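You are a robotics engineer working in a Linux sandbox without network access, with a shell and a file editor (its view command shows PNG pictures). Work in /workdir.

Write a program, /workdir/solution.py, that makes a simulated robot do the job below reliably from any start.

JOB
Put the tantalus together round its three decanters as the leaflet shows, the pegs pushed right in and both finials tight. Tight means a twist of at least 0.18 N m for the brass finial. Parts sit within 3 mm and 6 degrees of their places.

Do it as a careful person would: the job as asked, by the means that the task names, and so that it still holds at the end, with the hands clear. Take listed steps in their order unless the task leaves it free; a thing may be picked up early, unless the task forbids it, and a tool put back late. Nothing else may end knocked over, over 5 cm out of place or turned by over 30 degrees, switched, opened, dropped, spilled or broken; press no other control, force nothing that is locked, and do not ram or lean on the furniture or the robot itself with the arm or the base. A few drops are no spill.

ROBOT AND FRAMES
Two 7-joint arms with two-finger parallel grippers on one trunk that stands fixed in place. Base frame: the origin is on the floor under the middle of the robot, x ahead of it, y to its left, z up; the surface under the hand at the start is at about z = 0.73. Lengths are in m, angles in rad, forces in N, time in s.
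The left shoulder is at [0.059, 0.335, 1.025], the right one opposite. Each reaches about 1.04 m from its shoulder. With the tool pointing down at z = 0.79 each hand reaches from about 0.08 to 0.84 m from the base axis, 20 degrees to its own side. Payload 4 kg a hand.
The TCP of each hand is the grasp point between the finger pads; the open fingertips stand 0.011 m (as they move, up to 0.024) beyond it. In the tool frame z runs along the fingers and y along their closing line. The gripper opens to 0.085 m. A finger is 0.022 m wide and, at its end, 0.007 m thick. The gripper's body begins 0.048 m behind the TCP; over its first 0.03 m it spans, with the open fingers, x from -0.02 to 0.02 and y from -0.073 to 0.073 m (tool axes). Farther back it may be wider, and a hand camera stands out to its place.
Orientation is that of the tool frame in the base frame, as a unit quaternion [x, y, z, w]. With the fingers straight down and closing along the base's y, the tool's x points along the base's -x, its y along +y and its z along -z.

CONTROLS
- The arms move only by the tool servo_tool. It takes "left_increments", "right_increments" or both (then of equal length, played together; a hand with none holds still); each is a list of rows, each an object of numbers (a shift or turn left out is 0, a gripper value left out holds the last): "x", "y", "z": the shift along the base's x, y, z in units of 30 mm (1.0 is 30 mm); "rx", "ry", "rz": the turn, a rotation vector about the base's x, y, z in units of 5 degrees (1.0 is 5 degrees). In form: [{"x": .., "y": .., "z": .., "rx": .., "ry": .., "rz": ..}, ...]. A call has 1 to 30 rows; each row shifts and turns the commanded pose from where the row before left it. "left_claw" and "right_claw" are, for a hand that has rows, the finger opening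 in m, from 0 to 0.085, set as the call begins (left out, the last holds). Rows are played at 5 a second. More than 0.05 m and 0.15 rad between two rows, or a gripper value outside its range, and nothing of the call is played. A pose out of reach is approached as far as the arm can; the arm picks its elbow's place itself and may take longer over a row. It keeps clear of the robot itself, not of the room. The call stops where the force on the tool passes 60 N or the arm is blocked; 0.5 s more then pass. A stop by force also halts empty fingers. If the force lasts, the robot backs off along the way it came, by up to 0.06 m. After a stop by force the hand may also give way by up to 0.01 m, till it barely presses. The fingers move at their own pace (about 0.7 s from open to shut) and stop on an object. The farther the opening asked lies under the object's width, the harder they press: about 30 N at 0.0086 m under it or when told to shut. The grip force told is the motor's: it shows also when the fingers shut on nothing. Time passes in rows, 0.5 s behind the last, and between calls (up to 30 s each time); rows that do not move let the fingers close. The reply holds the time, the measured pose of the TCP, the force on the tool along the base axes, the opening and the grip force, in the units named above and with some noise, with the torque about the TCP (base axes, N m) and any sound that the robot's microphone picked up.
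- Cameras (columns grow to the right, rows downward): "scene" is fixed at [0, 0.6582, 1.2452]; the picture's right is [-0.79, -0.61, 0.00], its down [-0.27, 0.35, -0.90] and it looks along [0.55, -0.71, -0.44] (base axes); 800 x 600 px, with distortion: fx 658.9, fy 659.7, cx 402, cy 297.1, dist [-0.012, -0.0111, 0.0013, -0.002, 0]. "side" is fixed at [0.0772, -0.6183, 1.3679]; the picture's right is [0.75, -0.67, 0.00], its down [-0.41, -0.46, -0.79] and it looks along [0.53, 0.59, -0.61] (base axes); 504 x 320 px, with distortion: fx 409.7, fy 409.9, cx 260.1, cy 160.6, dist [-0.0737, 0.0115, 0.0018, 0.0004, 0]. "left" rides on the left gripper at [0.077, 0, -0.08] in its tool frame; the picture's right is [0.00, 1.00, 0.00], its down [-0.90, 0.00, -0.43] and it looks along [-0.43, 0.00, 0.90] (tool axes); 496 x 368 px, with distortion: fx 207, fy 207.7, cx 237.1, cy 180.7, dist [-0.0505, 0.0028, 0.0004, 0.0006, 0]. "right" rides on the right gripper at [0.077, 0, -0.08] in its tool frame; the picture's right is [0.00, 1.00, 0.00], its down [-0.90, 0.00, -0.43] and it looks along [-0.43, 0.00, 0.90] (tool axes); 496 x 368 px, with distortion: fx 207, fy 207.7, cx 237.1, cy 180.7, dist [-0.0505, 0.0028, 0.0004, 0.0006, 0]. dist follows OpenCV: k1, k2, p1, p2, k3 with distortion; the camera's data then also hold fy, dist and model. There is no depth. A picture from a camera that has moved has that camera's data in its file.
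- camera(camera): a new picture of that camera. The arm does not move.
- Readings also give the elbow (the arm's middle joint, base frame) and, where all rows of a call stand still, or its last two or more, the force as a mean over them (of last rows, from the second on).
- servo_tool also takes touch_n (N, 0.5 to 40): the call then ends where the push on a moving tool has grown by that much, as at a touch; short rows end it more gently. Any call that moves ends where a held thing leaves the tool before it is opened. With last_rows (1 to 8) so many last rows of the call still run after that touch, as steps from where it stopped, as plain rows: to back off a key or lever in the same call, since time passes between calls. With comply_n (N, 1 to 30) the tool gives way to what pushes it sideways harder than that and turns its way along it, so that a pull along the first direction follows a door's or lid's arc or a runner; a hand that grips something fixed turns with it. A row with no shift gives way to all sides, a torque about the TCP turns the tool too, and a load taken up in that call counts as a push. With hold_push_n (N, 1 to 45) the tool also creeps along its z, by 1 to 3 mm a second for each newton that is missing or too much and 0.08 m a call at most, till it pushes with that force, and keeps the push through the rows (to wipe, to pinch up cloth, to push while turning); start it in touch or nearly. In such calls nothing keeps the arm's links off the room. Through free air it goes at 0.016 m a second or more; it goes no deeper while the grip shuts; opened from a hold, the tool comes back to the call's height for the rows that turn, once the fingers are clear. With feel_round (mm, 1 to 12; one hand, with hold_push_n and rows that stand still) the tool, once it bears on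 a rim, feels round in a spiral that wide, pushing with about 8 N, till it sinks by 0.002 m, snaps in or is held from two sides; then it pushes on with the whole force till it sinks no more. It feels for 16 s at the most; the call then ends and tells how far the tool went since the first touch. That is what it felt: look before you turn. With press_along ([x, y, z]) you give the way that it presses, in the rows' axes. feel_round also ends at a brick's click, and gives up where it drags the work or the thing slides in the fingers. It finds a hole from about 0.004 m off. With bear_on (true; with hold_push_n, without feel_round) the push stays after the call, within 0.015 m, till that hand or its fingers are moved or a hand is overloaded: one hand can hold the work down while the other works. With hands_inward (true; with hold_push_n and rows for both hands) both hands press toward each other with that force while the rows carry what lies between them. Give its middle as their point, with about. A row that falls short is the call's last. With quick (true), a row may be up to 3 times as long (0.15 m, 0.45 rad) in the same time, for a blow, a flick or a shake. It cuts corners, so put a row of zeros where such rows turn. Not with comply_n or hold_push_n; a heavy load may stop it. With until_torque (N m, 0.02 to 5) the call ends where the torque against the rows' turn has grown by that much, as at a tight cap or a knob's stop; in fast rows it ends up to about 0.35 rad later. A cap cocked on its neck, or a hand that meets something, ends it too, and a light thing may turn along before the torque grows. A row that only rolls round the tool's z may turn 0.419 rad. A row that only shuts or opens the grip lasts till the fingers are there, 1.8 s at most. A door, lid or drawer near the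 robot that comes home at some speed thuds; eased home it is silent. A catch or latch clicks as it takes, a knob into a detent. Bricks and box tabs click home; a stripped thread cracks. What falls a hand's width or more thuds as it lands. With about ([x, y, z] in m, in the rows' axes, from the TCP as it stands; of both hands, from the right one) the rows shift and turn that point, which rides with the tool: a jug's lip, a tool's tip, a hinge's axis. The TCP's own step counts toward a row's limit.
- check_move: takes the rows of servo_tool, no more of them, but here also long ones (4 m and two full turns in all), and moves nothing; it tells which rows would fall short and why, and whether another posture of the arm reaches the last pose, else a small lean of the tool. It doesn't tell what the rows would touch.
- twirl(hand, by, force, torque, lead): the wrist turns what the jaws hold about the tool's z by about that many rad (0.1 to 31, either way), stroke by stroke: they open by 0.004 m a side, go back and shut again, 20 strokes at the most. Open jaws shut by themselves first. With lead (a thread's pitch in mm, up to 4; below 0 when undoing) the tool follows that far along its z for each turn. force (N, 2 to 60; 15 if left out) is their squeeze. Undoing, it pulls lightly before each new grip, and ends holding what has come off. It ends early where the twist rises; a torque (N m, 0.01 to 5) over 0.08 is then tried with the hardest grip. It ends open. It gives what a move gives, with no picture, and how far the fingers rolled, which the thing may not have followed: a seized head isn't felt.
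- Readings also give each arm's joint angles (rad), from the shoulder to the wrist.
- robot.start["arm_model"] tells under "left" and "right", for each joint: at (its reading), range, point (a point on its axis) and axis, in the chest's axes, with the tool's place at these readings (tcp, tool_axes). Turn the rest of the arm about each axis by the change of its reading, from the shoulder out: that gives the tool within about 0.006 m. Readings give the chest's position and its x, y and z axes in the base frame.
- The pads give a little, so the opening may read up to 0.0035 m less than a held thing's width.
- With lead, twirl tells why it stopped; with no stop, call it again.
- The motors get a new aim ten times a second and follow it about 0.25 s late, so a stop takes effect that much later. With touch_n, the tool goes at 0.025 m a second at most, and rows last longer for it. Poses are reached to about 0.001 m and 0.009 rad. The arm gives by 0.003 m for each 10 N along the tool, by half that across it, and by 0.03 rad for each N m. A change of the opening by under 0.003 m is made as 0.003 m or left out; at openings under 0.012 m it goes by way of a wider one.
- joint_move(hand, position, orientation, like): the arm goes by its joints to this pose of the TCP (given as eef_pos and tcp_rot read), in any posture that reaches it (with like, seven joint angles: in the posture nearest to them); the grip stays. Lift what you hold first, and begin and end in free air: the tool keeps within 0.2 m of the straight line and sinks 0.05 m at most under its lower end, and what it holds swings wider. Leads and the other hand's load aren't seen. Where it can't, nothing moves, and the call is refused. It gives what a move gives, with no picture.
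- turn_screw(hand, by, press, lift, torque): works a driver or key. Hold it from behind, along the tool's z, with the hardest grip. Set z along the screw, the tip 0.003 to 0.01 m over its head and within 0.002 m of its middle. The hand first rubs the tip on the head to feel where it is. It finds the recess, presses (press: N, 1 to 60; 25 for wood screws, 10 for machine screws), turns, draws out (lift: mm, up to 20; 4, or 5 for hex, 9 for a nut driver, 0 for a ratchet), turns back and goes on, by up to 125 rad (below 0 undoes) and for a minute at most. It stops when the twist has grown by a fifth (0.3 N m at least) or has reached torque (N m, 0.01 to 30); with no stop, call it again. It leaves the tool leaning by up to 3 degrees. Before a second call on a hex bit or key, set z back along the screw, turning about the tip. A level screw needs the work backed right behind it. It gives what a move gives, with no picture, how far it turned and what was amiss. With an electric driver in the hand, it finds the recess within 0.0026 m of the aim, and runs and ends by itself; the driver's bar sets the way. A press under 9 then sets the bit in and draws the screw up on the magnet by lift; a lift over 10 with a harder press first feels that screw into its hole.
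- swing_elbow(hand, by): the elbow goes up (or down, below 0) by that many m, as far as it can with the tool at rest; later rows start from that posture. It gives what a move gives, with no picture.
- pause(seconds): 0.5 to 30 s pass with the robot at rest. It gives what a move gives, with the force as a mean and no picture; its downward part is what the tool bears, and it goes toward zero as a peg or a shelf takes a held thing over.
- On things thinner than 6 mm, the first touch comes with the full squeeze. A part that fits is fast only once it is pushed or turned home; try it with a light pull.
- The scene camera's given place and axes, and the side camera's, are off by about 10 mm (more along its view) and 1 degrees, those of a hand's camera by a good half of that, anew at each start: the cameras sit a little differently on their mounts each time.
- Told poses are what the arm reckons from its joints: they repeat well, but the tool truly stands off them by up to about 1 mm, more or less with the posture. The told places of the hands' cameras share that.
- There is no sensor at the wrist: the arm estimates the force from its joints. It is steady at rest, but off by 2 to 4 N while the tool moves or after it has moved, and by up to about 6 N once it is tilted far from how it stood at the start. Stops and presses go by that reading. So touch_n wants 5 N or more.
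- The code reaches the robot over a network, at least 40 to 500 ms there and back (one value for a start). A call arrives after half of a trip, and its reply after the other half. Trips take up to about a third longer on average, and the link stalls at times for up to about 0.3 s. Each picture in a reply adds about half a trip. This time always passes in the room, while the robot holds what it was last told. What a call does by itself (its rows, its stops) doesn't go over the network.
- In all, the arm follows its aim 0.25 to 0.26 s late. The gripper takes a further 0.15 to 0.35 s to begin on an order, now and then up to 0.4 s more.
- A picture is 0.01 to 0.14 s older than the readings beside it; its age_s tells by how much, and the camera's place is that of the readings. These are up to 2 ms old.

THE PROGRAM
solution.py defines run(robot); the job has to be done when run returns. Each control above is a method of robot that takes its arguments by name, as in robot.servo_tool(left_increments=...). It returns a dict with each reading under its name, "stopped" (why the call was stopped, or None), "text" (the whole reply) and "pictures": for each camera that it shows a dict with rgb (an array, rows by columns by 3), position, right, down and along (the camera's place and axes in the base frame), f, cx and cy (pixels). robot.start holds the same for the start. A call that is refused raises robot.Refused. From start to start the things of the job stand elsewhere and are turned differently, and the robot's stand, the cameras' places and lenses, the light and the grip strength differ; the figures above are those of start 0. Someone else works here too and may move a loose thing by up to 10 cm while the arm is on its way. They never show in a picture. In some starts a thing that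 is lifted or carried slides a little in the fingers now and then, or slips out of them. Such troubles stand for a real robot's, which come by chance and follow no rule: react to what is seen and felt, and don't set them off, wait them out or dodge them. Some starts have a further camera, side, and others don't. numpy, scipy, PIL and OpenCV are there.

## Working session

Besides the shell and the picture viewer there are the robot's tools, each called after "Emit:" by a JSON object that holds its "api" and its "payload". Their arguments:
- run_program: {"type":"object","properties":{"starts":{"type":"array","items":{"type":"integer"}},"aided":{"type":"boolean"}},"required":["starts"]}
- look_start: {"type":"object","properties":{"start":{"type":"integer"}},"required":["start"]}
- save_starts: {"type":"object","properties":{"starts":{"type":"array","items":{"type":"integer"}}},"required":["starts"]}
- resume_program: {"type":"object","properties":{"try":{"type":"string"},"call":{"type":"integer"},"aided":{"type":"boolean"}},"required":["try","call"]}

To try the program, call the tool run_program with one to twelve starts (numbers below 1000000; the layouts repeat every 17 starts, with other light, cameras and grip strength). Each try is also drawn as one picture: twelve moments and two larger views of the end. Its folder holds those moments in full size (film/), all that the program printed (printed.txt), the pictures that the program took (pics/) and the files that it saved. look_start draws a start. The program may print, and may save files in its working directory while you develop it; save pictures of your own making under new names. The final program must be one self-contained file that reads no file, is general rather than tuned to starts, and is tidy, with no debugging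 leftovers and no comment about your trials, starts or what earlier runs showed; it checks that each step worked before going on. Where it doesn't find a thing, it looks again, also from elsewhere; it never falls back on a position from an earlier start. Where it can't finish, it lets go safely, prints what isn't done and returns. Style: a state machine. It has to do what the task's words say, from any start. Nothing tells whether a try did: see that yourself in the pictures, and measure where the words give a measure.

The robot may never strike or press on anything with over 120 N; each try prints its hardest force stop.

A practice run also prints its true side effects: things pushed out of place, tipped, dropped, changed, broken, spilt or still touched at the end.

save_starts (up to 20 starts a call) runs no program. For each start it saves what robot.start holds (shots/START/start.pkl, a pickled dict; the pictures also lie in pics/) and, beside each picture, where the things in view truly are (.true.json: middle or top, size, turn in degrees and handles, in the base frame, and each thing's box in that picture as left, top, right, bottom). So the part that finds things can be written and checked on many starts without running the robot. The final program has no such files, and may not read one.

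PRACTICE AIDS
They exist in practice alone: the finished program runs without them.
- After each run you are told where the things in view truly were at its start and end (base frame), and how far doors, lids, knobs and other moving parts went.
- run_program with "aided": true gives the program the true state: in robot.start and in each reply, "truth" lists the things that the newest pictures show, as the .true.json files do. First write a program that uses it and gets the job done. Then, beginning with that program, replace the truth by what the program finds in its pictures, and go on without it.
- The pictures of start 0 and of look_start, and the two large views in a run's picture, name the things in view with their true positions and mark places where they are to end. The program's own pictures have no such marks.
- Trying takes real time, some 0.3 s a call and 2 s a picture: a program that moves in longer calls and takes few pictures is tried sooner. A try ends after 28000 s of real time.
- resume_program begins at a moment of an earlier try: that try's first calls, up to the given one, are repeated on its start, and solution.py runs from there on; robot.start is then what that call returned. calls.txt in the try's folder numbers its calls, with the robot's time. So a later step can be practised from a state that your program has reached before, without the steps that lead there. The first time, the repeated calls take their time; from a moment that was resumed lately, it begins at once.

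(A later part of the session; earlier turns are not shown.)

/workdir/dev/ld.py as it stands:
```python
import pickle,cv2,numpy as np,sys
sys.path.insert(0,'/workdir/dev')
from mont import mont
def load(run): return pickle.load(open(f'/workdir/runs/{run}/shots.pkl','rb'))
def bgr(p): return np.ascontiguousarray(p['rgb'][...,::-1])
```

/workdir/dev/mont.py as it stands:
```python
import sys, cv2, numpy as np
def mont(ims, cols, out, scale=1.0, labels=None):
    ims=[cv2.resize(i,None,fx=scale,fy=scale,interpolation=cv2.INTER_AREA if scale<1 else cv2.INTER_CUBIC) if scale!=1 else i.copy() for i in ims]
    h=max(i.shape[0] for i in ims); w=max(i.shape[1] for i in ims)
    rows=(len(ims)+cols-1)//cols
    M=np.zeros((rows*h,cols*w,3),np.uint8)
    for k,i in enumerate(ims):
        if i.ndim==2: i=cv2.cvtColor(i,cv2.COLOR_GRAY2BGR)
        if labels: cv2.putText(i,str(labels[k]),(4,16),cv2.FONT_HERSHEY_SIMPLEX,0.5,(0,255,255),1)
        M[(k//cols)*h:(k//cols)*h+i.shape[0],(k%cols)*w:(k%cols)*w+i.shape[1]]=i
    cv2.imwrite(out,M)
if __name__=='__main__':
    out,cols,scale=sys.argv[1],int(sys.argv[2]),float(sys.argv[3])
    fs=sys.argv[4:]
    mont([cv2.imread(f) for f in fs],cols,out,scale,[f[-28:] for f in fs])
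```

```bash
cd /workdir; cat > dev/base.py <<'EOF'
import numpy as np, pickle, os, sys, time
from scipy.spatial.transform import Rotation as Rot
def rot(v): return Rot.from_rotvec(v).as_matrix()
DOWN=np.diag([-1.,1,-1])
def Rz(a): return rot([0,0,a])
def Ry(a): return rot([0,a,0])
def Rx(a): return rot([a,0,0])
D=np.pi/180
UP=np.array([0,0,1.])
np.set_printoptions(suppress=True,precision=4,linewidth=200)
KNOWN=('time','stopped','text','truth','pictures','chest position','chest axes')
class B:
    def __init__(s,robot):
        s.r=robot; s.last=robot.start; s.shots=[]; s.v=True
    def pose(s,h):
        return np.array(s.last[h+'_eef_pos']),Rot.from_quat(s.last[h+'_tcp_rot']).as_matrix()
    def rows(s,h,p,R,step=0.045,astep=0.14):
        p0,R0=s.pose(h)
        dp=np.array(p)-p0; dr=Rot.from_matrix(R@R0.T).as_rotvec()
        n=int(max(1,np.ceil(np.linalg.norm(dp)/step),np.ceil(np.linalg.norm(dr)/astep)))
        a=dp/n/0.03; b=dr/n/(5*D)
        return [dict(x=a[0],y=a[1],z=a[2],rx=b[0],ry=b[1],rz=b[2]) for _ in range(n)]
    def note(s,h,tag=''):
        ex={k:v for k,v in s.last.items() if k not in KNOWN and not k.startswith(('left_','right_')) and 'joints allow' not in k}
        print(tag,h[0],'t',s.last['time'],'F',s.last[h+'_force'],'M',s.last[h+'_moment'],'w',s.last[h+'_width'],s.last[h+'_finger_force'],s.last['stopped'] or '',ex or '')
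    def move(s,h,p,R=None,claw=None,step=0.045,astep=0.14,still=0,tag='',**kw):
        if R is None: R=s.pose(h)[1]
        rows=s.rows(h,p,R,step,astep)+[dict(x=0.0)]*still
        while rows:
            a={h+'_increments':[{k:float(v) for k,v in r.items()} for r in rows[:30]]}
            if claw is not None: a[h+'_claw']=claw
            s.last=s.r.servo_tool(**a,**kw); rows=rows[30:]
            if s.last['stopped']: break
        q,Q=s.pose(h); e=Rot.from_matrix(Q@R.T).as_rotvec()/D
        if tag or s.last['stopped'] or np.linalg.norm(q-p)>0.003 or np.linalg.norm(e)>1.5: s.note(h,f'{tag} err {np.round((q-p)*1e3,1)} {np.round(e,2)}')
        return s.last
    def fine(s,h,p,R,tag='',**kw):
        s.move(h,p,R,still=2,**kw)
        for i in range(3):
            q,Q=s.pose(h)
            if np.linalg.norm(q-p)<0.0004: break
            s.move(h,p,R,still=2)
        q,Q=s.pose(h)
        if tag: print(tag,'fine',i,np.round((q-p)*1e3,1),np.round(Rot.from_matrix(Q@R.T).as_rotvec()/D,2))
    def hold(s,h,n=3,claw=None,tag='',**kw):
        a={h+'_increments':[dict(x=0.0)]*n}
        if claw is not None: a[h+'_claw']=claw
        s.last=s.r.servo_tool(**a,**kw)
        if tag: s.note(h,tag+' '+str(s.pose(h)[0]))
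    def shot(s,c,tag=''):
        r=s.r.camera(camera=c)
        p=dict(r['pictures'][c]); p['cam']=c; p['tag']=tag; p['truth']=r.get('truth')
        for k in s.last:
            if k.startswith(('left_','right_')): p['r_'+k]=s.last[k]
        s.shots.append(p)
        return r
    def truth(s,name,near=None,show=False):
        L=[t for t in s.last['truth'] if t['name']==name]
        if near is not None: L.sort(key=lambda t:np.linalg.norm(np.array(t['centre'][:2])-near[:2]))
        if show: print('   TRUE',[(t['name'],t['centre'],t['yaw'],t['tilt']) for t in (L if near is None else L[:1])])
        return L[0] if L else None
    def save(s,name='shots.pkl'):
        pickle.dump(s.shots,open(name,'wb'))
EOF
cat > dev/x3.py <<'EOF'
def run(robot):
    b=B(robot); h='right'
    try: go(b,h)
    finally: b.save()
def go(b,h):
    b.move('left',[0.35,0.40,1.05],DOWN)
    p=np.array([0.44,-0.2,0.95]); b.move(h,p,DOWN,still=3,tag='a')
    for d in (0.0003,0.0003,0.0003,0.0003,-0.0003,-0.0003,-0.0003,-0.0003,0,0):
        b.last=b.r.servo_tool(right_increments=[dict(y=d/0.03),dict(x=0.0)]); print(d,np.round((b.pose(h)[0]-p)*1e3,1),end=' ')
    print()
    PL=np.array([0.5277,-0.0037,0.73]); RP=Rz(-93.04*D)
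    for side,near in ((-1,np.array([0.48,-0.22])),(1,np.array([0.6,-0.3]))):
        a=30*D
        for k in range(3):
            t=b.truth('end post',near,True); yaw=(t['yaw']-90)*D; c=np.array(t['centre'])
            g=c+Rz(yaw)@[0.01,0,0.005]; R=Rz(yaw)@Ry(a if side<0 else 20*D)@DOWN
            b.move(h,g-R[:,2]*(0.12,0.06,0.05)[k],R,claw=0.05); b.shot(h,'pre')
        b.fine(h,g,R,tag='grasp'); b.hold(h,5,claw=0.0,tag='shut'); b.shot(h,'shut')
        g,R=b.pose(h)
        t=b.truth('end post',near,True)
        Ro=Rz(yaw); po=c-Ro@[0.1055,0,0]
        Rrel=R.T@Ro; prel=R.T@(po-g)
        b.move(h,g+UP*0.15,R,tag='lift'); b.truth('end post',near,True)
        Ro=RP@Rz(90*D)@Ry(-90*D); po=PL+RP@[side*0.128,0,0.034+0.006]
        Rt=Ro@Rrel.T; pt=po-Rt@prel
        b.move(h,pt+UP*0.06,Rt,tag='over'); b.fine(h,pt,Rt,tag='at'); b.shot(h,'at'); b.shot('scene'); b.truth('end post',po,True)
        b.hold(h,3,tag='free')
        b.move(h,pt-UP*0.04,Rt,touch_n=10,step=0.004,tag='in'); b.hold(h,3,tag='seated'); b.shot(h,'in'); b.truth('end post',po,True)
        b.hold(h,4,claw=0.045,tag='open'); b.truth('end post',po,True)
        b.move(h,b.pose(h)[0]-Rt[:,2]*0.07,Rt); b.move(h,b.pose(h)[0]+UP*0.12,Rt); b.truth('end post',po,True); b.truth('tantalus plinth',None,True)
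        b.move(h,[0.45,-0.28,1.02],DOWN); print(b.last[h+'_joint angles'])
EOF
cat dev/base.py dev/x3.py > solution.py
```

```text
(no output)
```

Emit:
{"api": "run_program", "payload": {"starts": [0], "aided": true}}

```text
start 0: the program ran to its end; ended at 85 s after 68 calls; force stops 0; side effects: none; picture: runs/004_start0/film.png
truly, at the start (base frame, m): tantalus plinth middle [0.528, -0.004, 0.747], turned -93.0 degrees; green decanter middle [0.776, 0.291, 0.797], turned 141.0 degrees; green stopper middle [0.478, 0.292, 0.756], turned -23.0 degrees; red decanter middle [0.447, 0.221, 0.797], turned 5.0 degrees; red stopper middle [0.435, 0.129, 0.756], turned 125.0 degrees; blue decanter middle [0.587, 0.226, 0.797], turned 90.0 degrees; blue stopper middle [0.38, 0.078, 0.756], turned 15.0 degrees; locking bar middle [0.679, -0.031, 0.759], turned -90.0 degrees; end post middle [0.481, -0.217, 0.753], turned 81.0 degrees; brass peg middle [0.385, 0.018, 0.746], turned 90.0 degrees; end post middle [0.597, -0.295, 0.753], turned 86.0 degrees; brass peg middle [0.385, -0.038, 0.746], turned 90.0 degrees; brass finial middle [0.336, -0.087, 0.743], turned -168.0 degrees; brass finial middle [0.397, -0.115, 0.743], turned -85.0 degrees
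truly, at the end (base frame, m): tantalus plinth middle [0.528, -0.004, 0.747], turned -93.0 degrees; green decanter middle [0.776, 0.291, 0.797], turned 141.0 degrees; green stopper middle [0.478, 0.292, 0.756], turned -23.0 degrees; red decanter middle [0.447, 0.221, 0.797], turned 5.0 degrees; red stopper middle [0.435, 0.129, 0.756], turned 125.0 degrees; blue decanter middle [0.587, 0.226, 0.797], turned 90.0 degrees; blue stopper middle [0.38, 0.078, 0.756], turned 15.0 degrees; locking bar middle [0.679, -0.031, 0.759], turned -90.0 degrees; end post middle [0.535, 0.124, 0.842], turned 87.0 degrees; brass peg middle [0.385, 0.018, 0.746], turned 90.0 degrees; end post middle [0.52, -0.132, 0.842], turned 87.0 degrees; brass peg middle [0.385, -0.038, 0.746], turned 90.0 degrees; brass finial middle [0.336, -0.087, 0.743], turned -168.0 degrees; brass finial middle [0.397, -0.115, 0.743], turned -85.0 degrees
 -0.2] [ 0.05 -0.15  0.21]
   TRUE [('end post', [0.534, 0.124, 0.875], 87.0, 0)]
free [0.5298 0.1243 0.8854] r t 36.8 F [1.0, 0.6, -0.2] M [0.03, 0.29, -0.01] w 0.026 29.5  
in err [0.1 0.3 1.1] [ 0.08 -0.15 -0.3 ] r t 39.4 F [0.2, 0.0, 3.9] M [0.18, 0.3, 0.09] w 0.026 29.9  
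seated [0.5298 0.1244 0.8467] r t 40.6 F [1.3, 0.5, 4.9] M [0.16, 0.42, 0.11] w 0.026 29.5  
   TRUE [('end post', [0.535, 0.124, 0.843], 87.0, 0)]
open [0.5298 0.1245 0.8456] r t 42.7 F [0.0, 0.7, 2.9] M [0.22, 0.35, 0.1] w 0.0451 0.1  
   TRUE [('end post', [0.535, 0.124, 0.843], 87.0, 0)]
   TRUE [('end post', [0.535, 0.124, 0.842], 87.0, 0)]
   TRUE [('tantalus plinth', [0.528, -0.004, 0.747], -93.0, 0)]
[-0.262, 0.269, -0.501, 1.67, 0.138, 1.232, 2.875]
   TRUE [('end post', [0.597, -0.295, 0.753], 86.0, 90)]
   TRUE [('end post', [0.597, -0.295, 0.753], 86.0, 90)]
   TRUE [('end post', [0.597, -0.295, 0.753], 86.0, 90)]
grasp fine 2 [-0.4 -0.2 -0.1] [-0.04  0.06 -0.18]
shut [ 0.6072 -0.2954  0.7581] r t 59.1 F [-0.6, 0.6, -0.3] M [0.16, 0.02, 0.02] w 0.026 29.8  
   TRUE [('end post', [0.597, -0.295, 0.753], 86.0, 90)]
lift err [ 0.1 -0.1  0.3] [ 0.12  0.11 -0.02] r t 60.6 F [-0.9, -0.8, -2.2] M [0.33, -0.14, -0.02] w 0.026 29.8  
   TRUE [('end post', [0.597, -0.295, 0.903], 86.0, 90)]
over err [ 0.3 -0.4 -0.5] [-0.04 -0.17 -0.37] r t 65.6 F [0.8, -0.8, 0.5] M [0.34, 0.31, 0.18] w 0.026 29.7  
at fine 2 [-0.3  0.3 -0.1] [-0.04 -0.17 -0.37]
   TRUE [('end post', [0.52, -0.131, 0.876], 87.0, 0)]
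free [ 0.5156 -0.1308  0.8856] r t 72.7 F [1.1, -0.5, 1.4] M [0.33, 0.58, 0.12] w 0.026 29.6  
in err [ 1.  -0.2  6.6] [-0.05 -0.42  0.05] r t 75.6 F [0.9, 0.1, 2.7] M [0.1, 0.31, 0.17] w 0.026 29.6 stopped in row 10 (right hand): the force on the tool changed by as much as was asked; the commanded pose now lies on the row's line, as far along as the tool got {'stopped in row 10 (right hand)': "the force on the tool changed by as much as was asked; the commanded pose now lies on the row's line, as far along as the tool got"}
seated [ 0.5157 -0.1309  0.8526] r t 76.8 F [3.0, -0.2, 0.7] M [0.16, 0.08, 0.15] w 0.026 29.8  
   TRUE [('end post', [0.52, -0.132, 0.843], 87.0, 0)]
open [ 0.5154 -0.1307  0.8524] r t 78.8 F [1.5, 0.0, 1.5] M [0.22, 0.37, 0.19] w 0.0451 0.0  
   TRUE [('end post', [0.52, -0.132, 0.842], 87.0, 0)]
   TRUE [('end post', [0.52, -0.132, 0.842], 87.0, 0)]
   TRUE [('tantalus plinth', [0.528, -0.004, 0.747], -93.0, 0)]
[-0.255, 0.267, -0.482, 1.67, 0.126, 1.236, 2.887]
```

```bash
cd /workdir; head -16 runs/004_start0/printed.txt | cut -c1-400; python3 - <<'EOF'
import sys; sys.path.insert(0,'dev')
from ld import *
S=load('004_start0')
print([ (i,s['tag']) for i,s in enumerate(S)])
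idx=[2,3,4,6,11,13]
mont([bgr(S[i]) for i in idx],3,'view/a.png',1.2,idx)
cv2.imwrite('view/b.png',bgr(S[5]))
EOF
```

```text
a err [-0.2  0.3  0. ] [0. 0. 0.] r t 5.4 F [-0.6, -0.7, -0.4] M [0.07, -0.06, 0.26] w 0.0852 0.0  
0.0003 [-0.1  0.3  0.1] 0.0003 [-0.1  0.3  0.1] 0.0003 [-0.1  0.3  0.1] 0.0003 [0.2 1.8 0.1] -0.0003 [0.1 1.7 0.1] -0.0003 [-0.3  0.5  0. ] -0.0003 [-0.3  0.5  0. ] -0.0003 [-0.3  0.5  0. ] 0 [-0.3  0.5  0. ] 0 [-0.3  0.5  0. ] 
   TRUE [('end post', [0.481, -0.217, 0.753], 81.0, 90)]
   TRUE [('end post', [0.481, -0.217, 0.753], 81.0, 90)]
   TRUE [('end post', [0.481, -0.217, 0.753], 81.0, 90)]
grasp fine 2 [ 0.  -0.3 -0.2] [-0.04 -0.   -0.01]
shut [ 0.4909 -0.2189  0.7578] r t 25.8 F [-1.7, 0.4, -0.2] M [0.02, -0.28, 0.03] w 0.026 29.7  
   TRUE [('end post', [0.481, -0.218, 0.753], 81.0, 90)]
lift err [ 0.1 -0.3 -0.1] [0. 0. 0.] r t 27.3 F [-0.8, 1.0, -2.8] M [-0.15, 0.05, 0.19] w 0.026 30.2  
   TRUE [('end post', [0.481, -0.218, 0.903], 81.0, 90)]
over err [-0.8  0.3  0.5] [-0.31  0.11  0.39] r t 30.4 F [0.8, -0.6, -0.5] M [0.16, 0.25, 0.29] w 0.026 30.2  
at fine 2 [ 0.1  0.3 -0.2] [ 0.05 -0.15  0.21]
   TRUE [('end post', [0.534, 0.124, 0.875], 87.0, 0)]
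free [0.5298 0.1243 0.8854] r t 36.8 F [1.0, 0.6, -0.2] M [0.03, 0.29, -0.01] w 0.026 29.5  
in err [0.1 0.3 1.1] [ 0.08 -0.15 -0.3 ] r t 39.4 F [0.2, 0.0, 3.9] M [0.18, 0.3, 0.09] w 0.026 29.9  
seated [0.5298 0.1244 0.8467] r t 40.6 F [1.3, 0.5, 4.9] M [0.16, 0.42, 0.11] w 0.026 29.5  
[(0, 'pre'), (1, 'pre'), (2, 'pre'), (3, 'shut'), (4, 'at'), (5, ''), (6, 'in'), (7, 'pre'), (8, 'pre'), (9, 'pre'), (10, 'shut'), (11, 'at'), (12, ''), (13, 'in')]
```

View /workdir/view/a.png

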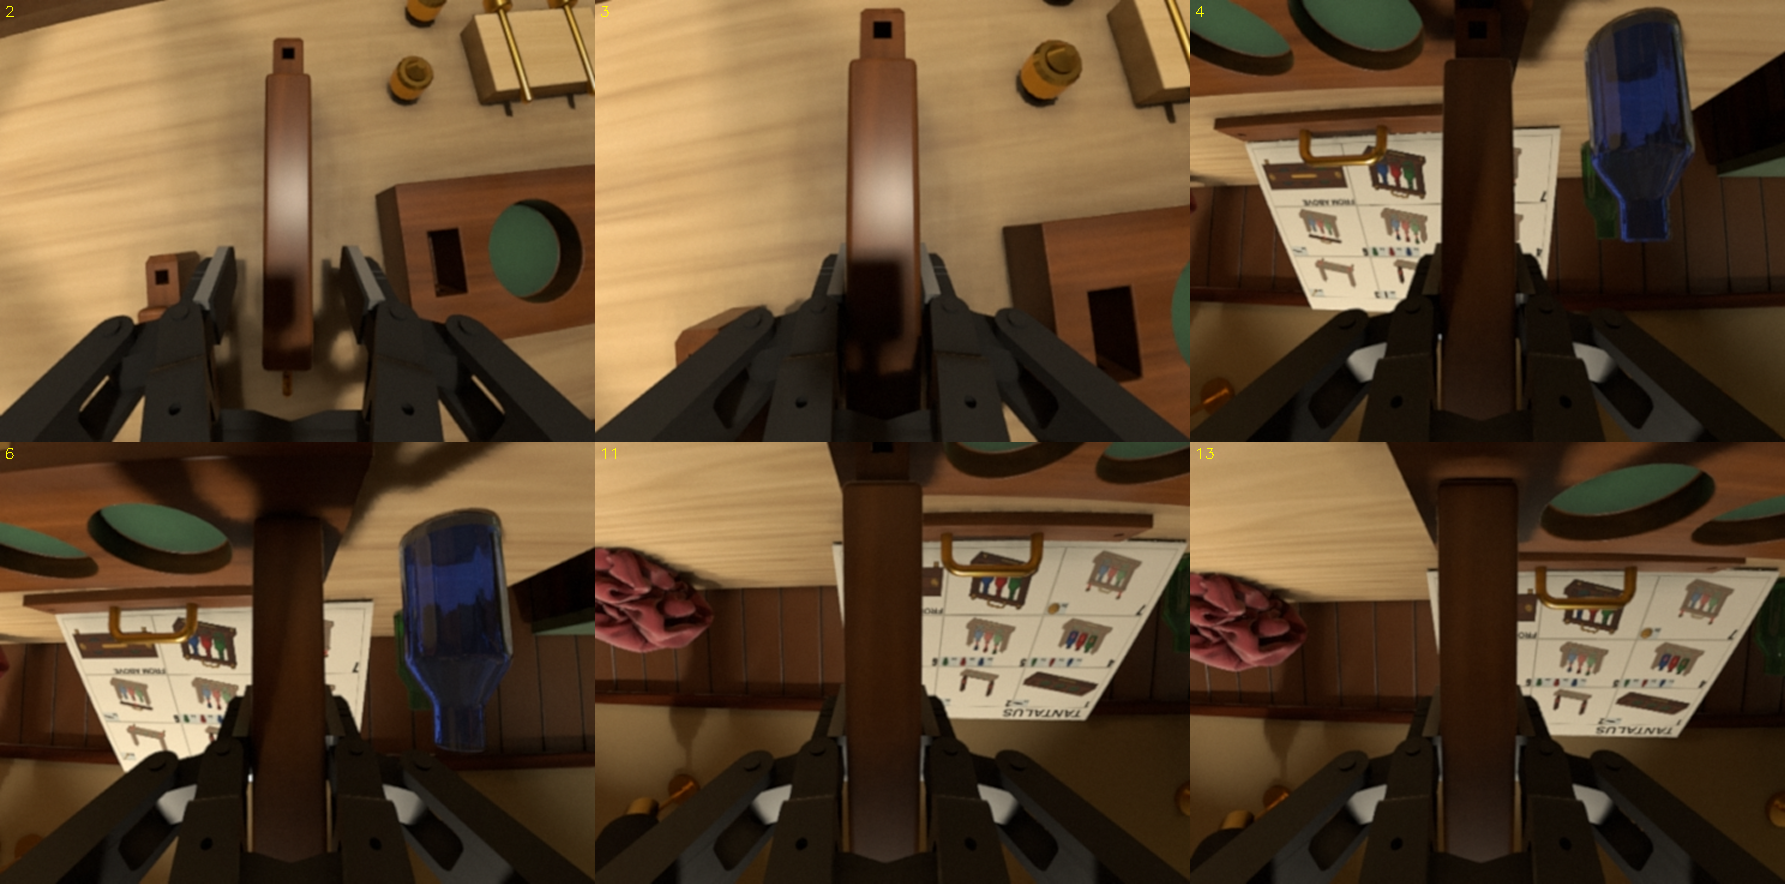

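View /workdir/view/b.png

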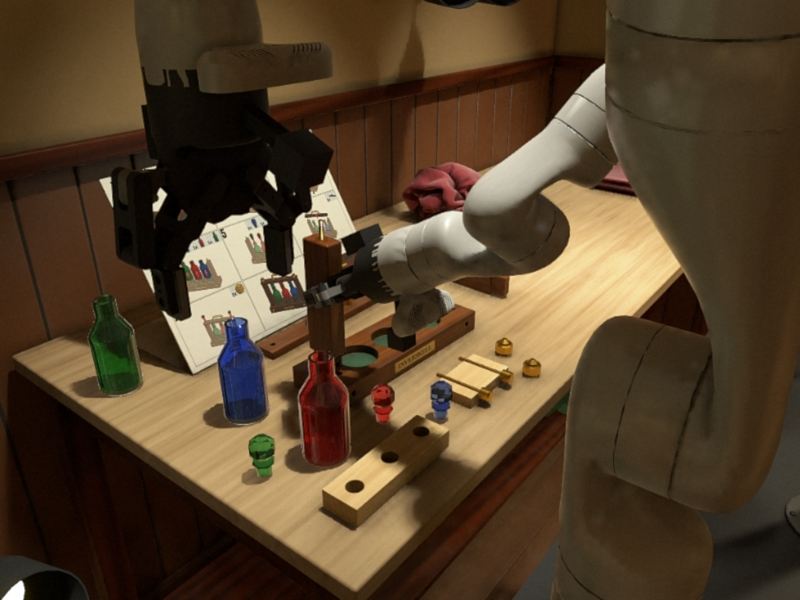

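```bash
cd /workdir
cat > dev/x4.py <<'EOF'
PL=np.array([0.5277,-0.0037,0.73]); RP=Rz(-93.04*D)
def run(robot):
    b=B(robot)
    try: go(b)
    finally: b.save()
def pp(b,h,name,near,z,to,claw=0.05,R=DOWN):
    for dz in (0.12,0.06):
        c=np.array(b.truth(name,np.array(near))['centre']); g=np.r_[c[:2],z]
        b.move(h,g+UP*dz,R,claw=claw); b.shot(h,'pre')
    b.fine(h,g,R); b.hold(h,5,claw=0.0,tag='shut'); b.shot(h,'shut')
    b.move(h,g+UP*0.12,R); b.shot(h,'held'); t=np.r_[to,z]
    b.move(h,t+UP*0.12,R); b.move(h,t+UP*0.008,R); b.move(h,t-UP*0.003,R,touch_n=6,step=0.003,tag='down'); b.hold(h,4,claw=claw)
    b.move(h,t+UP*0.12,R); b.shot(h,'after'); b.truth(name,np.array(to),True)
def go(b):
    h='right'
    pp(b,h,'brass finial',[0.397,-0.115],0.7545,[0.45,-0.30])
    pp(b,h,'brass finial',[0.336,-0.087],0.7545,[0.38,-0.30])
    b.move(h,[0.38,-0.2,0.95],DOWN)
    pp(b,h,'red stopper',[0.435,0.129],0.775,[0.33,-0.22])
    for side,near in ((1,[0.385,-0.038]),(-1,[0.385,0.018])):
        R=Ry(-20*D)@DOWN
        for dz in (0.12,0.06):
            t=b.truth('brass peg',np.array(near),True); c=np.array(t['centre'])+[0,0,0.0003]
            end=c-[0.044,0,0]; g=end-R[:,2]*0.0115
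            b.move(h,g+UP*dz,R,claw=0.03); b.shot(h,'pre')
        b.fine(h,g,R,tag='grasp'); b.hold(h,5,claw=0.0,tag='shut'); b.shot(h,'shut')
        g,R=b.pose(h); prel=R.T@(end+[0.088,0,0]-g)
        b.move(h,g+UP*0.09,R); b.truth('brass peg',np.array(near),True)
        Y=RP@Rz(90*D); Rt=Y@R; e=Y[:,0]
        hole=PL+RP@[side*0.128,-0.0475,0.020]; pt=hole-Rt@prel
        b.move(h,pt-e*0.006+UP*0.09,Rt); b.fine(h,pt-e*0.006,Rt,tag='at'); b.shot(h,'at'); b.truth('brass peg',hole,True); b.hold(h,3,tag='free')
        for d in (0.01,0.03,0.045,0.06,0.068,0.074):
            b.move(h,pt+e*d,Rt,touch_n=8,step=0.003,still=3,tag=f'in{d}'); b.truth('brass peg',hole,True)
            if b.last['stopped']: break
        b.shot(h,'in'); b.shot('scene'); b.truth('tantalus plinth',None,True)
        b.hold(h,4,claw=0.03); b.move(h,b.pose(h)[0]-e*0.03,Rt); b.move(h,b.pose(h)[0]+UP*0.12,Rt); b.truth('brass peg',hole,True)
        b.shot(h,'after')
EOF
cat dev/base.py dev/x4.py > solution.py
```

```text
(no output)
```

Emit:
{"api": "resume_program", "payload": {"try": "runs/004_start0", "call": 68, "aided": true}}

```text
start 0: the program ran to its end; ended at 209 s after 107 calls; force stops 0; side effects: none; picture: runs/005_start0/film.png
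truly, at the start (base frame, m): tantalus plinth middle [0.528, -0.004, 0.747], turned -93.0 degrees; green decanter middle [0.776, 0.291, 0.797], turned 141.0 degrees; green stopper middle [0.478, 0.292, 0.756], turned -23.0 degrees; red decanter middle [0.447, 0.221, 0.797], turned 5.0 degrees; red stopper middle [0.435, 0.129, 0.756], turned 125.0 degrees; blue decanter middle [0.587, 0.226, 0.797], turned 90.0 degrees; blue stopper middle [0.38, 0.078, 0.756], turned 15.0 degrees; locking bar middle [0.679, -0.031, 0.759], turned -90.0 degrees; end post middle [0.481, -0.217, 0.753], turned 81.0 degrees; brass peg middle [0.385, 0.018, 0.746], turned 90.0 degrees; end post middle [0.597, -0.295, 0.753], turned 86.0 degrees; brass peg middle [0.385, -0.038, 0.746], turned 90.0 degrees; brass finial middle [0.336, -0.087, 0.743], turned -168.0 degrees; brass finial middle [0.397, -0.115, 0.743], turned -85.0 degrees
truly, at the end (base frame, m): tantalus plinth middle [0.568, 0.001, 0.747], turned -80.0 degrees; green decanter middle [0.776, 0.291, 0.797], turned 141.0 degrees; green stopper middle [0.478, 0.292, 0.756], turned -23.0 degrees; red decanter middle [0.447, 0.221, 0.797], turned 5.0 degrees; red stopper middle [0.33, -0.219, 0.756], turned 124.0 degrees; blue decanter middle [0.587, 0.226, 0.797], turned 90.0 degrees; blue stopper middle [0.38, 0.078, 0.756], turned 15.0 degrees; locking bar middle [0.679, -0.031, 0.759], turned -90.0 degrees; end post middle [0.546, 0.127, 0.842], turned 100.0 degrees; brass peg middle [0.449, 0.134, 0.736], turned 84.0 degrees; end post middle [0.59, -0.125, 0.842], turned 100.0 degrees; brass peg middle [0.503, -0.131, 0.749], turned 87.0 degrees; brass finial middle [0.38, -0.3, 0.743], turned -167.0 degrees;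 brass finial middle [0.45, -0.3, 0.743], turned -84.0 degrees
 30.0  
   TRUE [('brass peg', [0.474, -0.13, 0.749], 87.0, 89)]
in0.06 err [ 0.1  0.1 -0.2] [ 0.02 -0.25  0.25] r t 176.7 F [-2.6, 0.7, 0.1] M [-0.08, 0.11, 0.15] w 0.0151 30.3  
   TRUE [('brass peg', [0.489, -0.13, 0.749], 87.0, 89)]
in0.068 err [ 0.3 -0.3  0.3] [-0.25  0.23 -0.15] r t 178.4 F [-2.3, -0.6, 0.4] M [0.06, 0.09, 0.25] w 0.0151 29.7  
   TRUE [('brass peg', [0.497, -0.131, 0.75], 87.0, 89)]
in0.074 err [ 0.3 -0.3  0.2] [ 0.31  0.11 -0.05] r t 180.0 F [1.5, -0.7, -1.2] M [0.09, 0.29, 0.24] w 0.0151 29.9  
   TRUE [('brass peg', [0.503, -0.131, 0.749], 87.0, 89)]
   TRUE [('tantalus plinth', [0.568, 0.001, 0.747], -80.0, 0)]
   TRUE [('brass peg', [0.503, -0.131, 0.749], 87.0, 90)]
   TRUE [('brass peg', [0.385, 0.018, 0.746], 90.0, 90)]
   TRUE [('brass peg', [0.385, 0.018, 0.746], 90.0, 90)]
grasp fine 2 [ 0.   0.7 -0.7] [ 0.15  0.19 -0.21]
shut [0.3372 0.0185 0.7569] r t 195.1 F [-0.2, -0.5, -0.9] M [-0.05, -0.01, 0.19] w 0.0151 29.4  
   TRUE [('brass peg', [0.385, 0.017, 0.836], 90.0, 90)]
 err [ 7.2 -0.4  4.7] [ 0.18 -0.59 -0.07] r t 198.7 F [8.4, -2.6, 6.2] M [0.4, 0.23, 0.17] w 0.0151 29.3  
 err [ 7.2 -0.4  4.6] [ 0.13 -0.59 -0.42] r t 199.9 F [17.2, -1.2, 9.7] M [0.31, 0.01, 0.39] w 0.0151 30.0  
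 err [ 7.1 -0.3  4.6] [ 0.17 -0.47  0.05] r t 201.1 F [24.2, -2.1, 16.0] M [0.19, -0.08, 0.44] w 0.0151 30.2  
 err [ 7.1 -0.4  4.6] [ 0.09 -0.58 -0.2 ] r t 202.3 F [33.1, -2.7, 22.5] M [0.06, -0.01, 0.63] w 0.0151 29.8  
at fine 2 [ 7.1 -0.4  4.6] [ 0.09 -0.58 -0.2 ]
   TRUE [('brass peg', [0.445, 0.129, 0.755], 87.0, 91)]
free [0.3965 0.1319 0.7651] r t 203.6 F [33.4, -2.3, 21.8] M [0.04, -0.01, 0.63] w 0.0151 29.4  
in0.01 err [-8.3  0.4  4. ] [ 0.08 -0.36 -0.09] r t 204.9 F [1.7, -0.9, 0.4] M [0.25, 0.06, 0.25] w 0.0151 29.6 stopped in row 4 (right hand): the force on the tool changed by as much as was asked; the commanded pose now lies on the row's line, as far along as the tool got {'stopped in row 4 (right hand)': "the force on the tool changed by as much as was asked; the commanded pose now lies on the row's line, as far along as the tool got"}
   TRUE [('brass peg', [0.445, 0.129, 0.755], 87.0, 90)]
   TRUE [('tantalus plinth', [0.568, 0.001, 0.747], -80.0, 0)]
 err [27.1 -3.3  0.9] [-0.04 -2.24 -2.32] r t 207.8 F [37.1, 5.9, -7.4] M [0.12, -0.36, -0.71] w 0.0312 3.0  
 err [-27.4   2.9  -0.9] [-0.06  2.21  2.32] r t 209.0 F [0.1, -0.2, -0.4] M [0.26, 0.0, 0.07] w 0.03 0.0  
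   TRUE [('brass peg', [0.449, 0.134, 0.736], 84.0, 86)]
```

```bash
cd /workdir; head -32 runs/005_start0/printed.txt | cut -c1-200; python3 - <<'EOF'
import sys; sys.path.insert(0,'dev')
from ld import *
S=load('005_start0')
print([ (i,s['tag']) for i,s in enumerate(S)])
idx=[1,3,13,16,17,18,19,21,25]
mont([bgr(S[i]) for i in idx],3,'view/a.png',1.2,idx)
mont([bgr(s)[150:550,200:700] for s in S if s['cam']=='scene'],2,'view/b.png',1.6)
EOF
```

```text
shut [ 0.3971 -0.1152  0.7543] r t 95.6 F [0.2, 1.2, -0.6] M [0.12, 0.19, 0.09] w 0.0256 29.4  
down err [0.4 0.  2.9] [-0.11  0.   -0.11] r t 101.7 F [-0.5, 2.0, 0.0] M [-0.16, -0.02, 0.16] w 0.0256 29.8 stopped in row 4 (right hand): the force on the tool changed by as much as was asked; the c
   TRUE [('brass finial', [0.45, -0.3, 0.743], -84.0, 0)]
shut [ 0.3357 -0.087   0.7544] r t 113.9 F [-0.2, -2.1, -0.8] M [0.43, 0.0, 0.0] w 0.0252 29.9  
down err [0.3 0.1 2.8] [-0.11 -0.23  0.34] r t 119.7 F [0.3, 0.4, 0.5] M [0.08, 0.07, 0.12] w 0.0252 29.9 stopped in row 4 (right hand): the force on the tool changed by as much as was asked; the comm
   TRUE [('brass finial', [0.38, -0.3, 0.743], -167.0, 0)]
shut [0.4347 0.1292 0.7745] r t 136.4 F [-0.6, 0.5, 0.8] M [0.05, -0.16, 0.08] w 0.0293 29.8  
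down err [0.2 0.8 2.4] [-0.11 -0.34 -0.34] r t 144.7 F [-0.5, 0.7, 1.3] M [0.19, 0.28, 0.04] w 0.0293 29.6 stopped in row 4 (right hand): the force on the tool changed by as much as was asked; the com
   TRUE [('red stopper', [0.33, -0.219, 0.756], 124.0, 0)]
   TRUE [('brass peg', [0.385, -0.038, 0.746], 90.0, 90)]
   TRUE [('brass peg', [0.385, -0.038, 0.746], 90.0, 90)]
grasp fine 1 [ 0.2 -0.2 -0.1] [-0.19 -0.04 -0.27]
shut [ 0.3374 -0.0381  0.757 ] r t 156.8 F [-0.1, -2.5, 0.5] M [0.49, -0.06, 0.13] w 0.0151 29.5  
   TRUE [('brass peg', [0.385, -0.039, 0.836], 91.0, 90)]
at fine 2 [-0.7  0.2  0.2] [ 0.04 -0.13  0.14]
   TRUE [('brass peg', [0.423, -0.126, 0.751], 88.0, 90)]
free [ 0.3753 -0.1237  0.7609] r t 167.1 F [-1.3, 0.4, -1.3] M [0.06, -0.14, 0.06] w 0.0151 29.8  
in0.01 err [-0.2 -0.5  0. ] [ 0.04 -0.25  0.14] r t 169.5 F [-1.8, 0.0, 0.0] M [0.09, 0.11, 0.07] w 0.0151 29.6  
   TRUE [('brass peg', [0.439, -0.128, 0.75], 87.0, 89)]
in0.03 err [ 0.2 -0.2  0.1] [-0.16  0.23 -0.01] r t 172.1 F [-0.6, 1.3, -0.7] M [-0.21, 0.14, 0.01] w 0.0151 29.7  
   TRUE [('brass peg', [0.46, -0.129, 0.749], 87.0, 89)]
in0.045 err [-0.3  0.1 -0.2] [ 0.06 -0.13  0.02] r t 174.3 F [0.5, 1.5, 0.1] M [-0.33, 0.16, -0.05] w 0.0151 30.0  
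   TRUE [('brass peg', [0.474, -0.13, 0.749], 87.0, 89)]
in0.06 err [ 0.1  0.1 -0.2] [ 0.02 -0.25  0.25] r t 176.7 F [-2.6, 0.7, 0.1] M [-0.08, 0.11, 0.15] w 0.0151 30.3  
   TRUE [('brass peg', [0.489, -0.13, 0.749], 87.0, 89)]
in0.068 err [ 0.3 -0.3  0.3] [-0.25  0.23 -0.15] r t 178.4 F [-2.3, -0.6, 0.4] M [0.06, 0.09, 0.25] w 0.0151 29.7  
   TRUE [('brass peg', [0.497, -0.131, 0.75], 87.0, 89)]
in0.074 err [ 0.3 -0.3  0.2] [ 0.31  0.11 -0.05] r t 180.0 F [1.5, -0.7, -1.2] M [0.09, 0.29, 0.24] w 0.0151 29.9  
   TRUE [('brass peg', [0.503, -0.131, 0.749], 87.0, 89)]
   TRUE [('tantalus plinth', [0.568, 0.001, 0.747], -80.0, 0)]
   TRUE [('brass peg', [0.503, -0.131, 0.749], 87.0, 90)]
   TRUE [('brass peg', [0.385, 0.018, 0.746], 90.0, 90)]
[(0, 'pre'), (1, 'pre'), (2, 'shut'), (3, 'held'), (4, 'after'), (5, 'pre'), (6, 'pre'), (7, 'shut'), (8, 'held'), (9, 'after'), (10, 'pre'), (11, 'pre'), (12, 'shut'), (13, 'held'), (14, 'after'), (15, 'pre'), (16, 'pre'), (17, 'shut'), (18, 'at'), (19, 'in'), (20, ''), (21, 'after'), (22, 'pre'), (23, 'pre'), (24, 'shut'), (25, 'at'), (26, 'in'), (27, ''), (28, 'after')]
```

View /workdir/view/a.png

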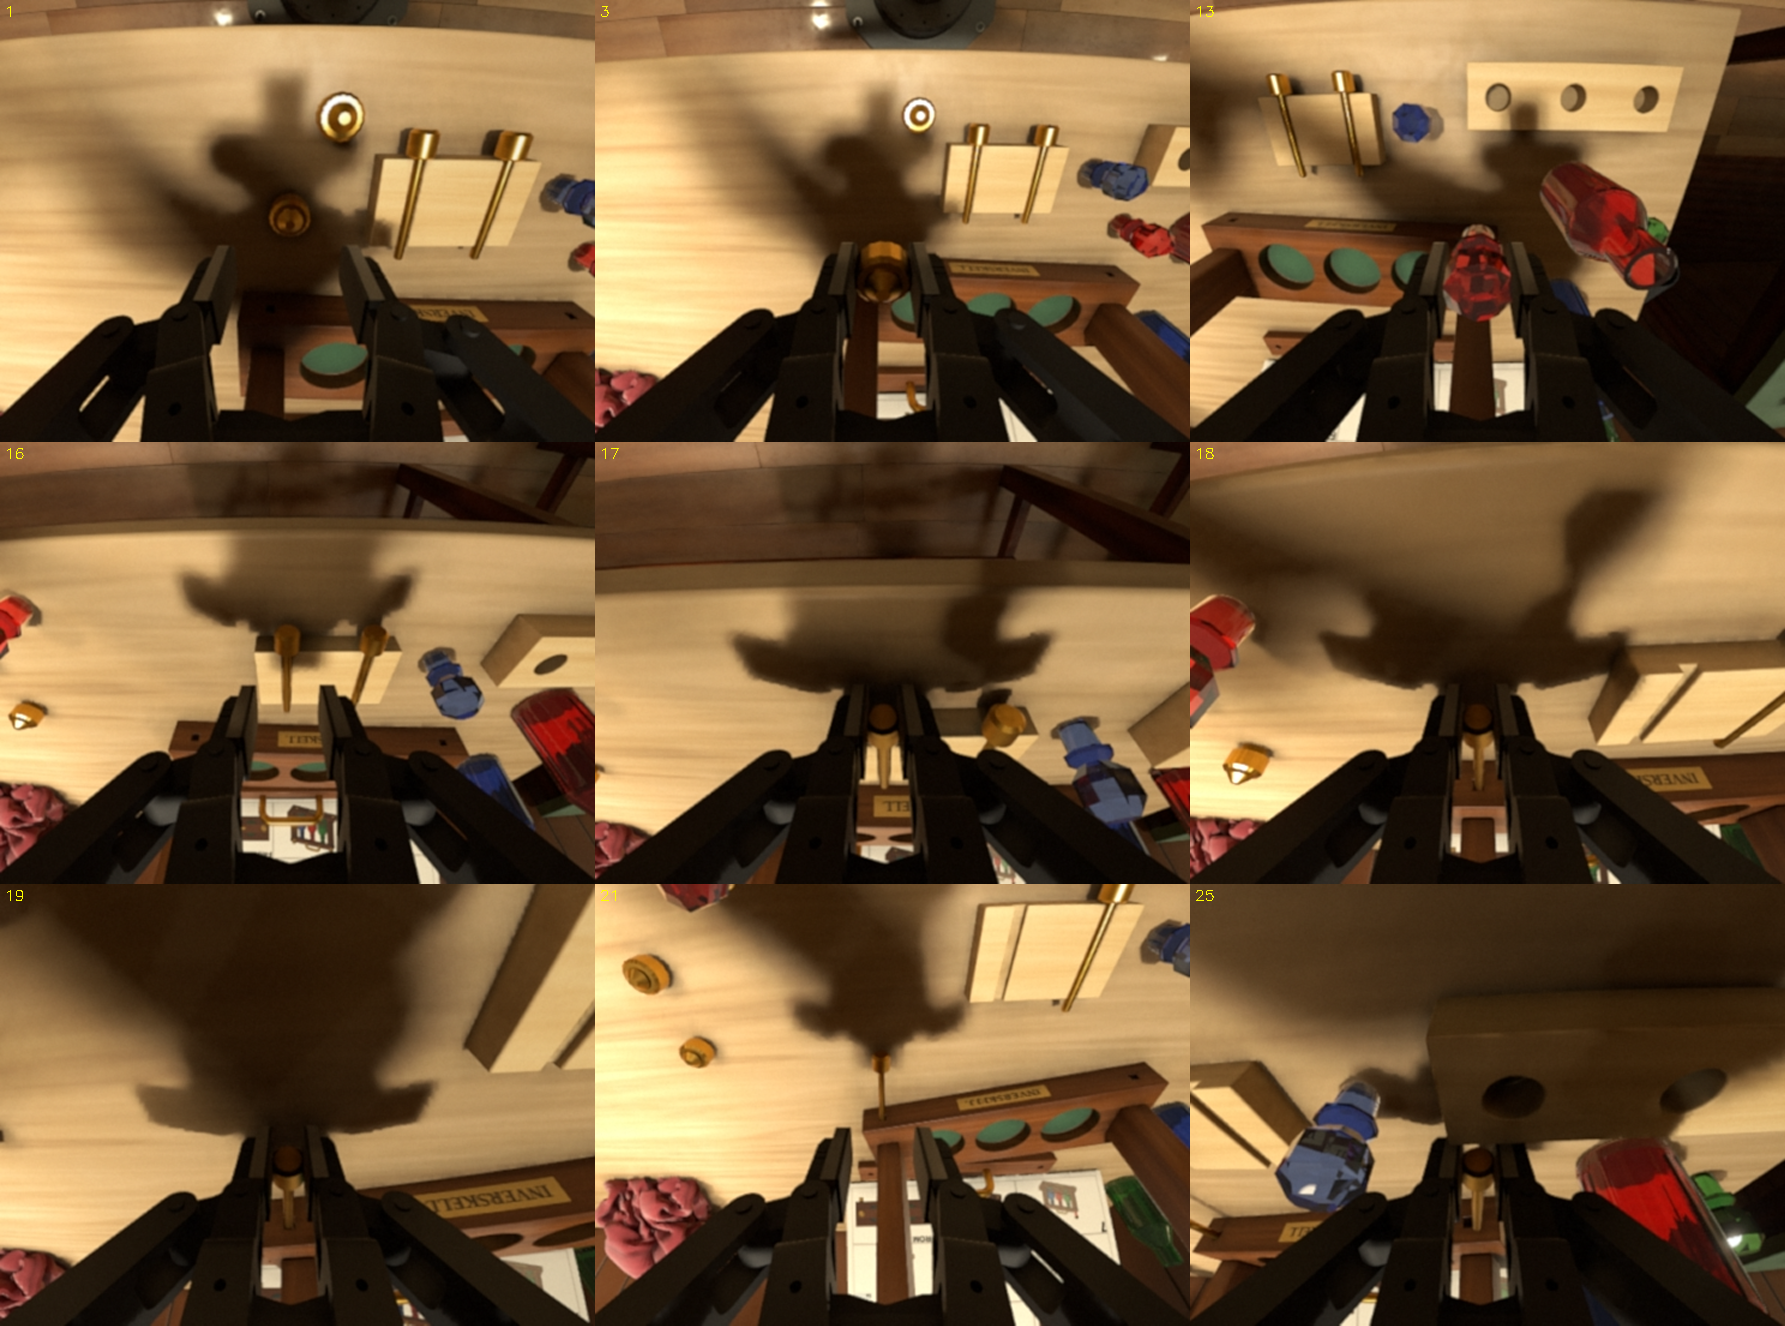

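View /workdir/view/b.png

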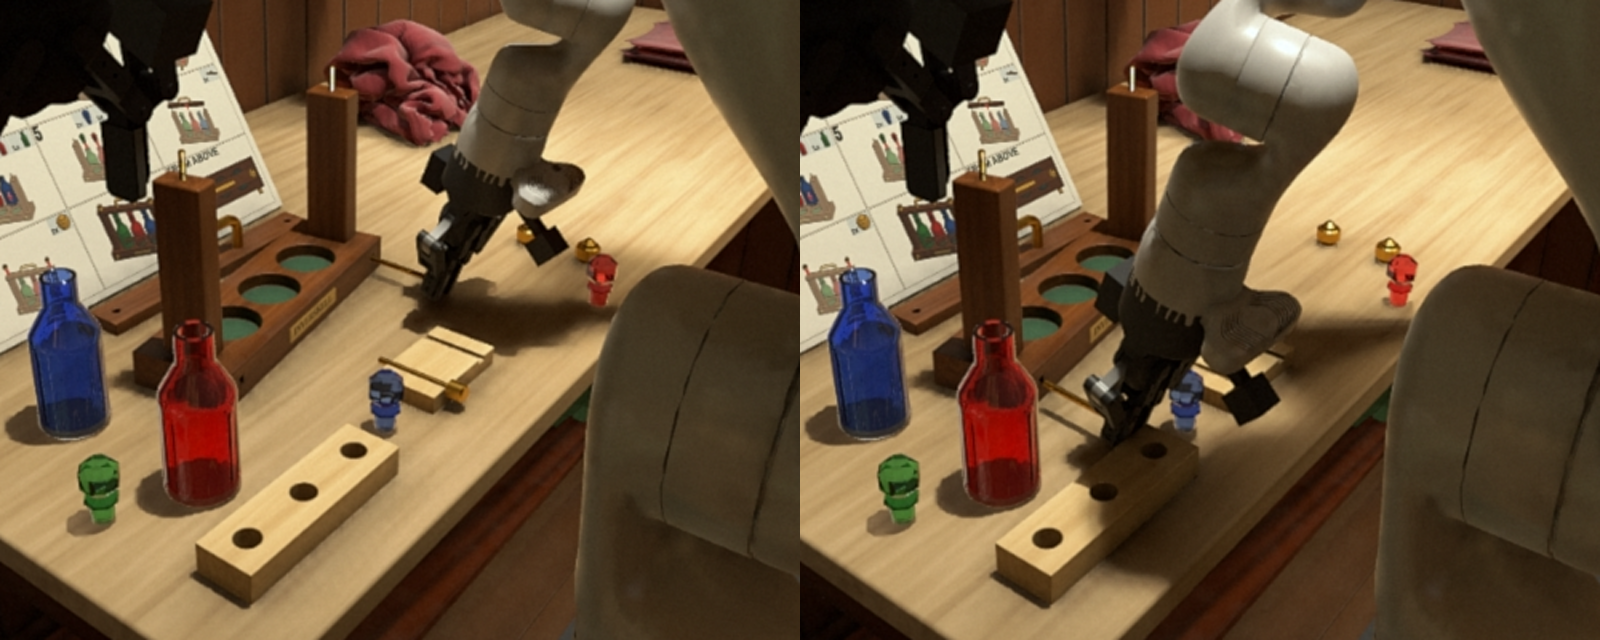

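```bash
cd /workdir
python3 - <<'EOF'
import sys; sys.path.insert(0,'dev')
from ld import *
S=load('005_start0')
g=lambda a,f:(255*(cv2.resize(a,None,fx=f,fy=f,interpolation=cv2.INTER_CUBIC)/255.)**0.6).astype(np.uint8)
mont([g(bgr(S[18])[210:330,195:285],5),g(bgr(S[19])[210:330,195:285],5),g(bgr(S[21])[120:240,195:285],5),g(bgr(S[20])[270:360,410:480],6.5)],4,'view/a.png')
EOF
```

```text
(no output)
```

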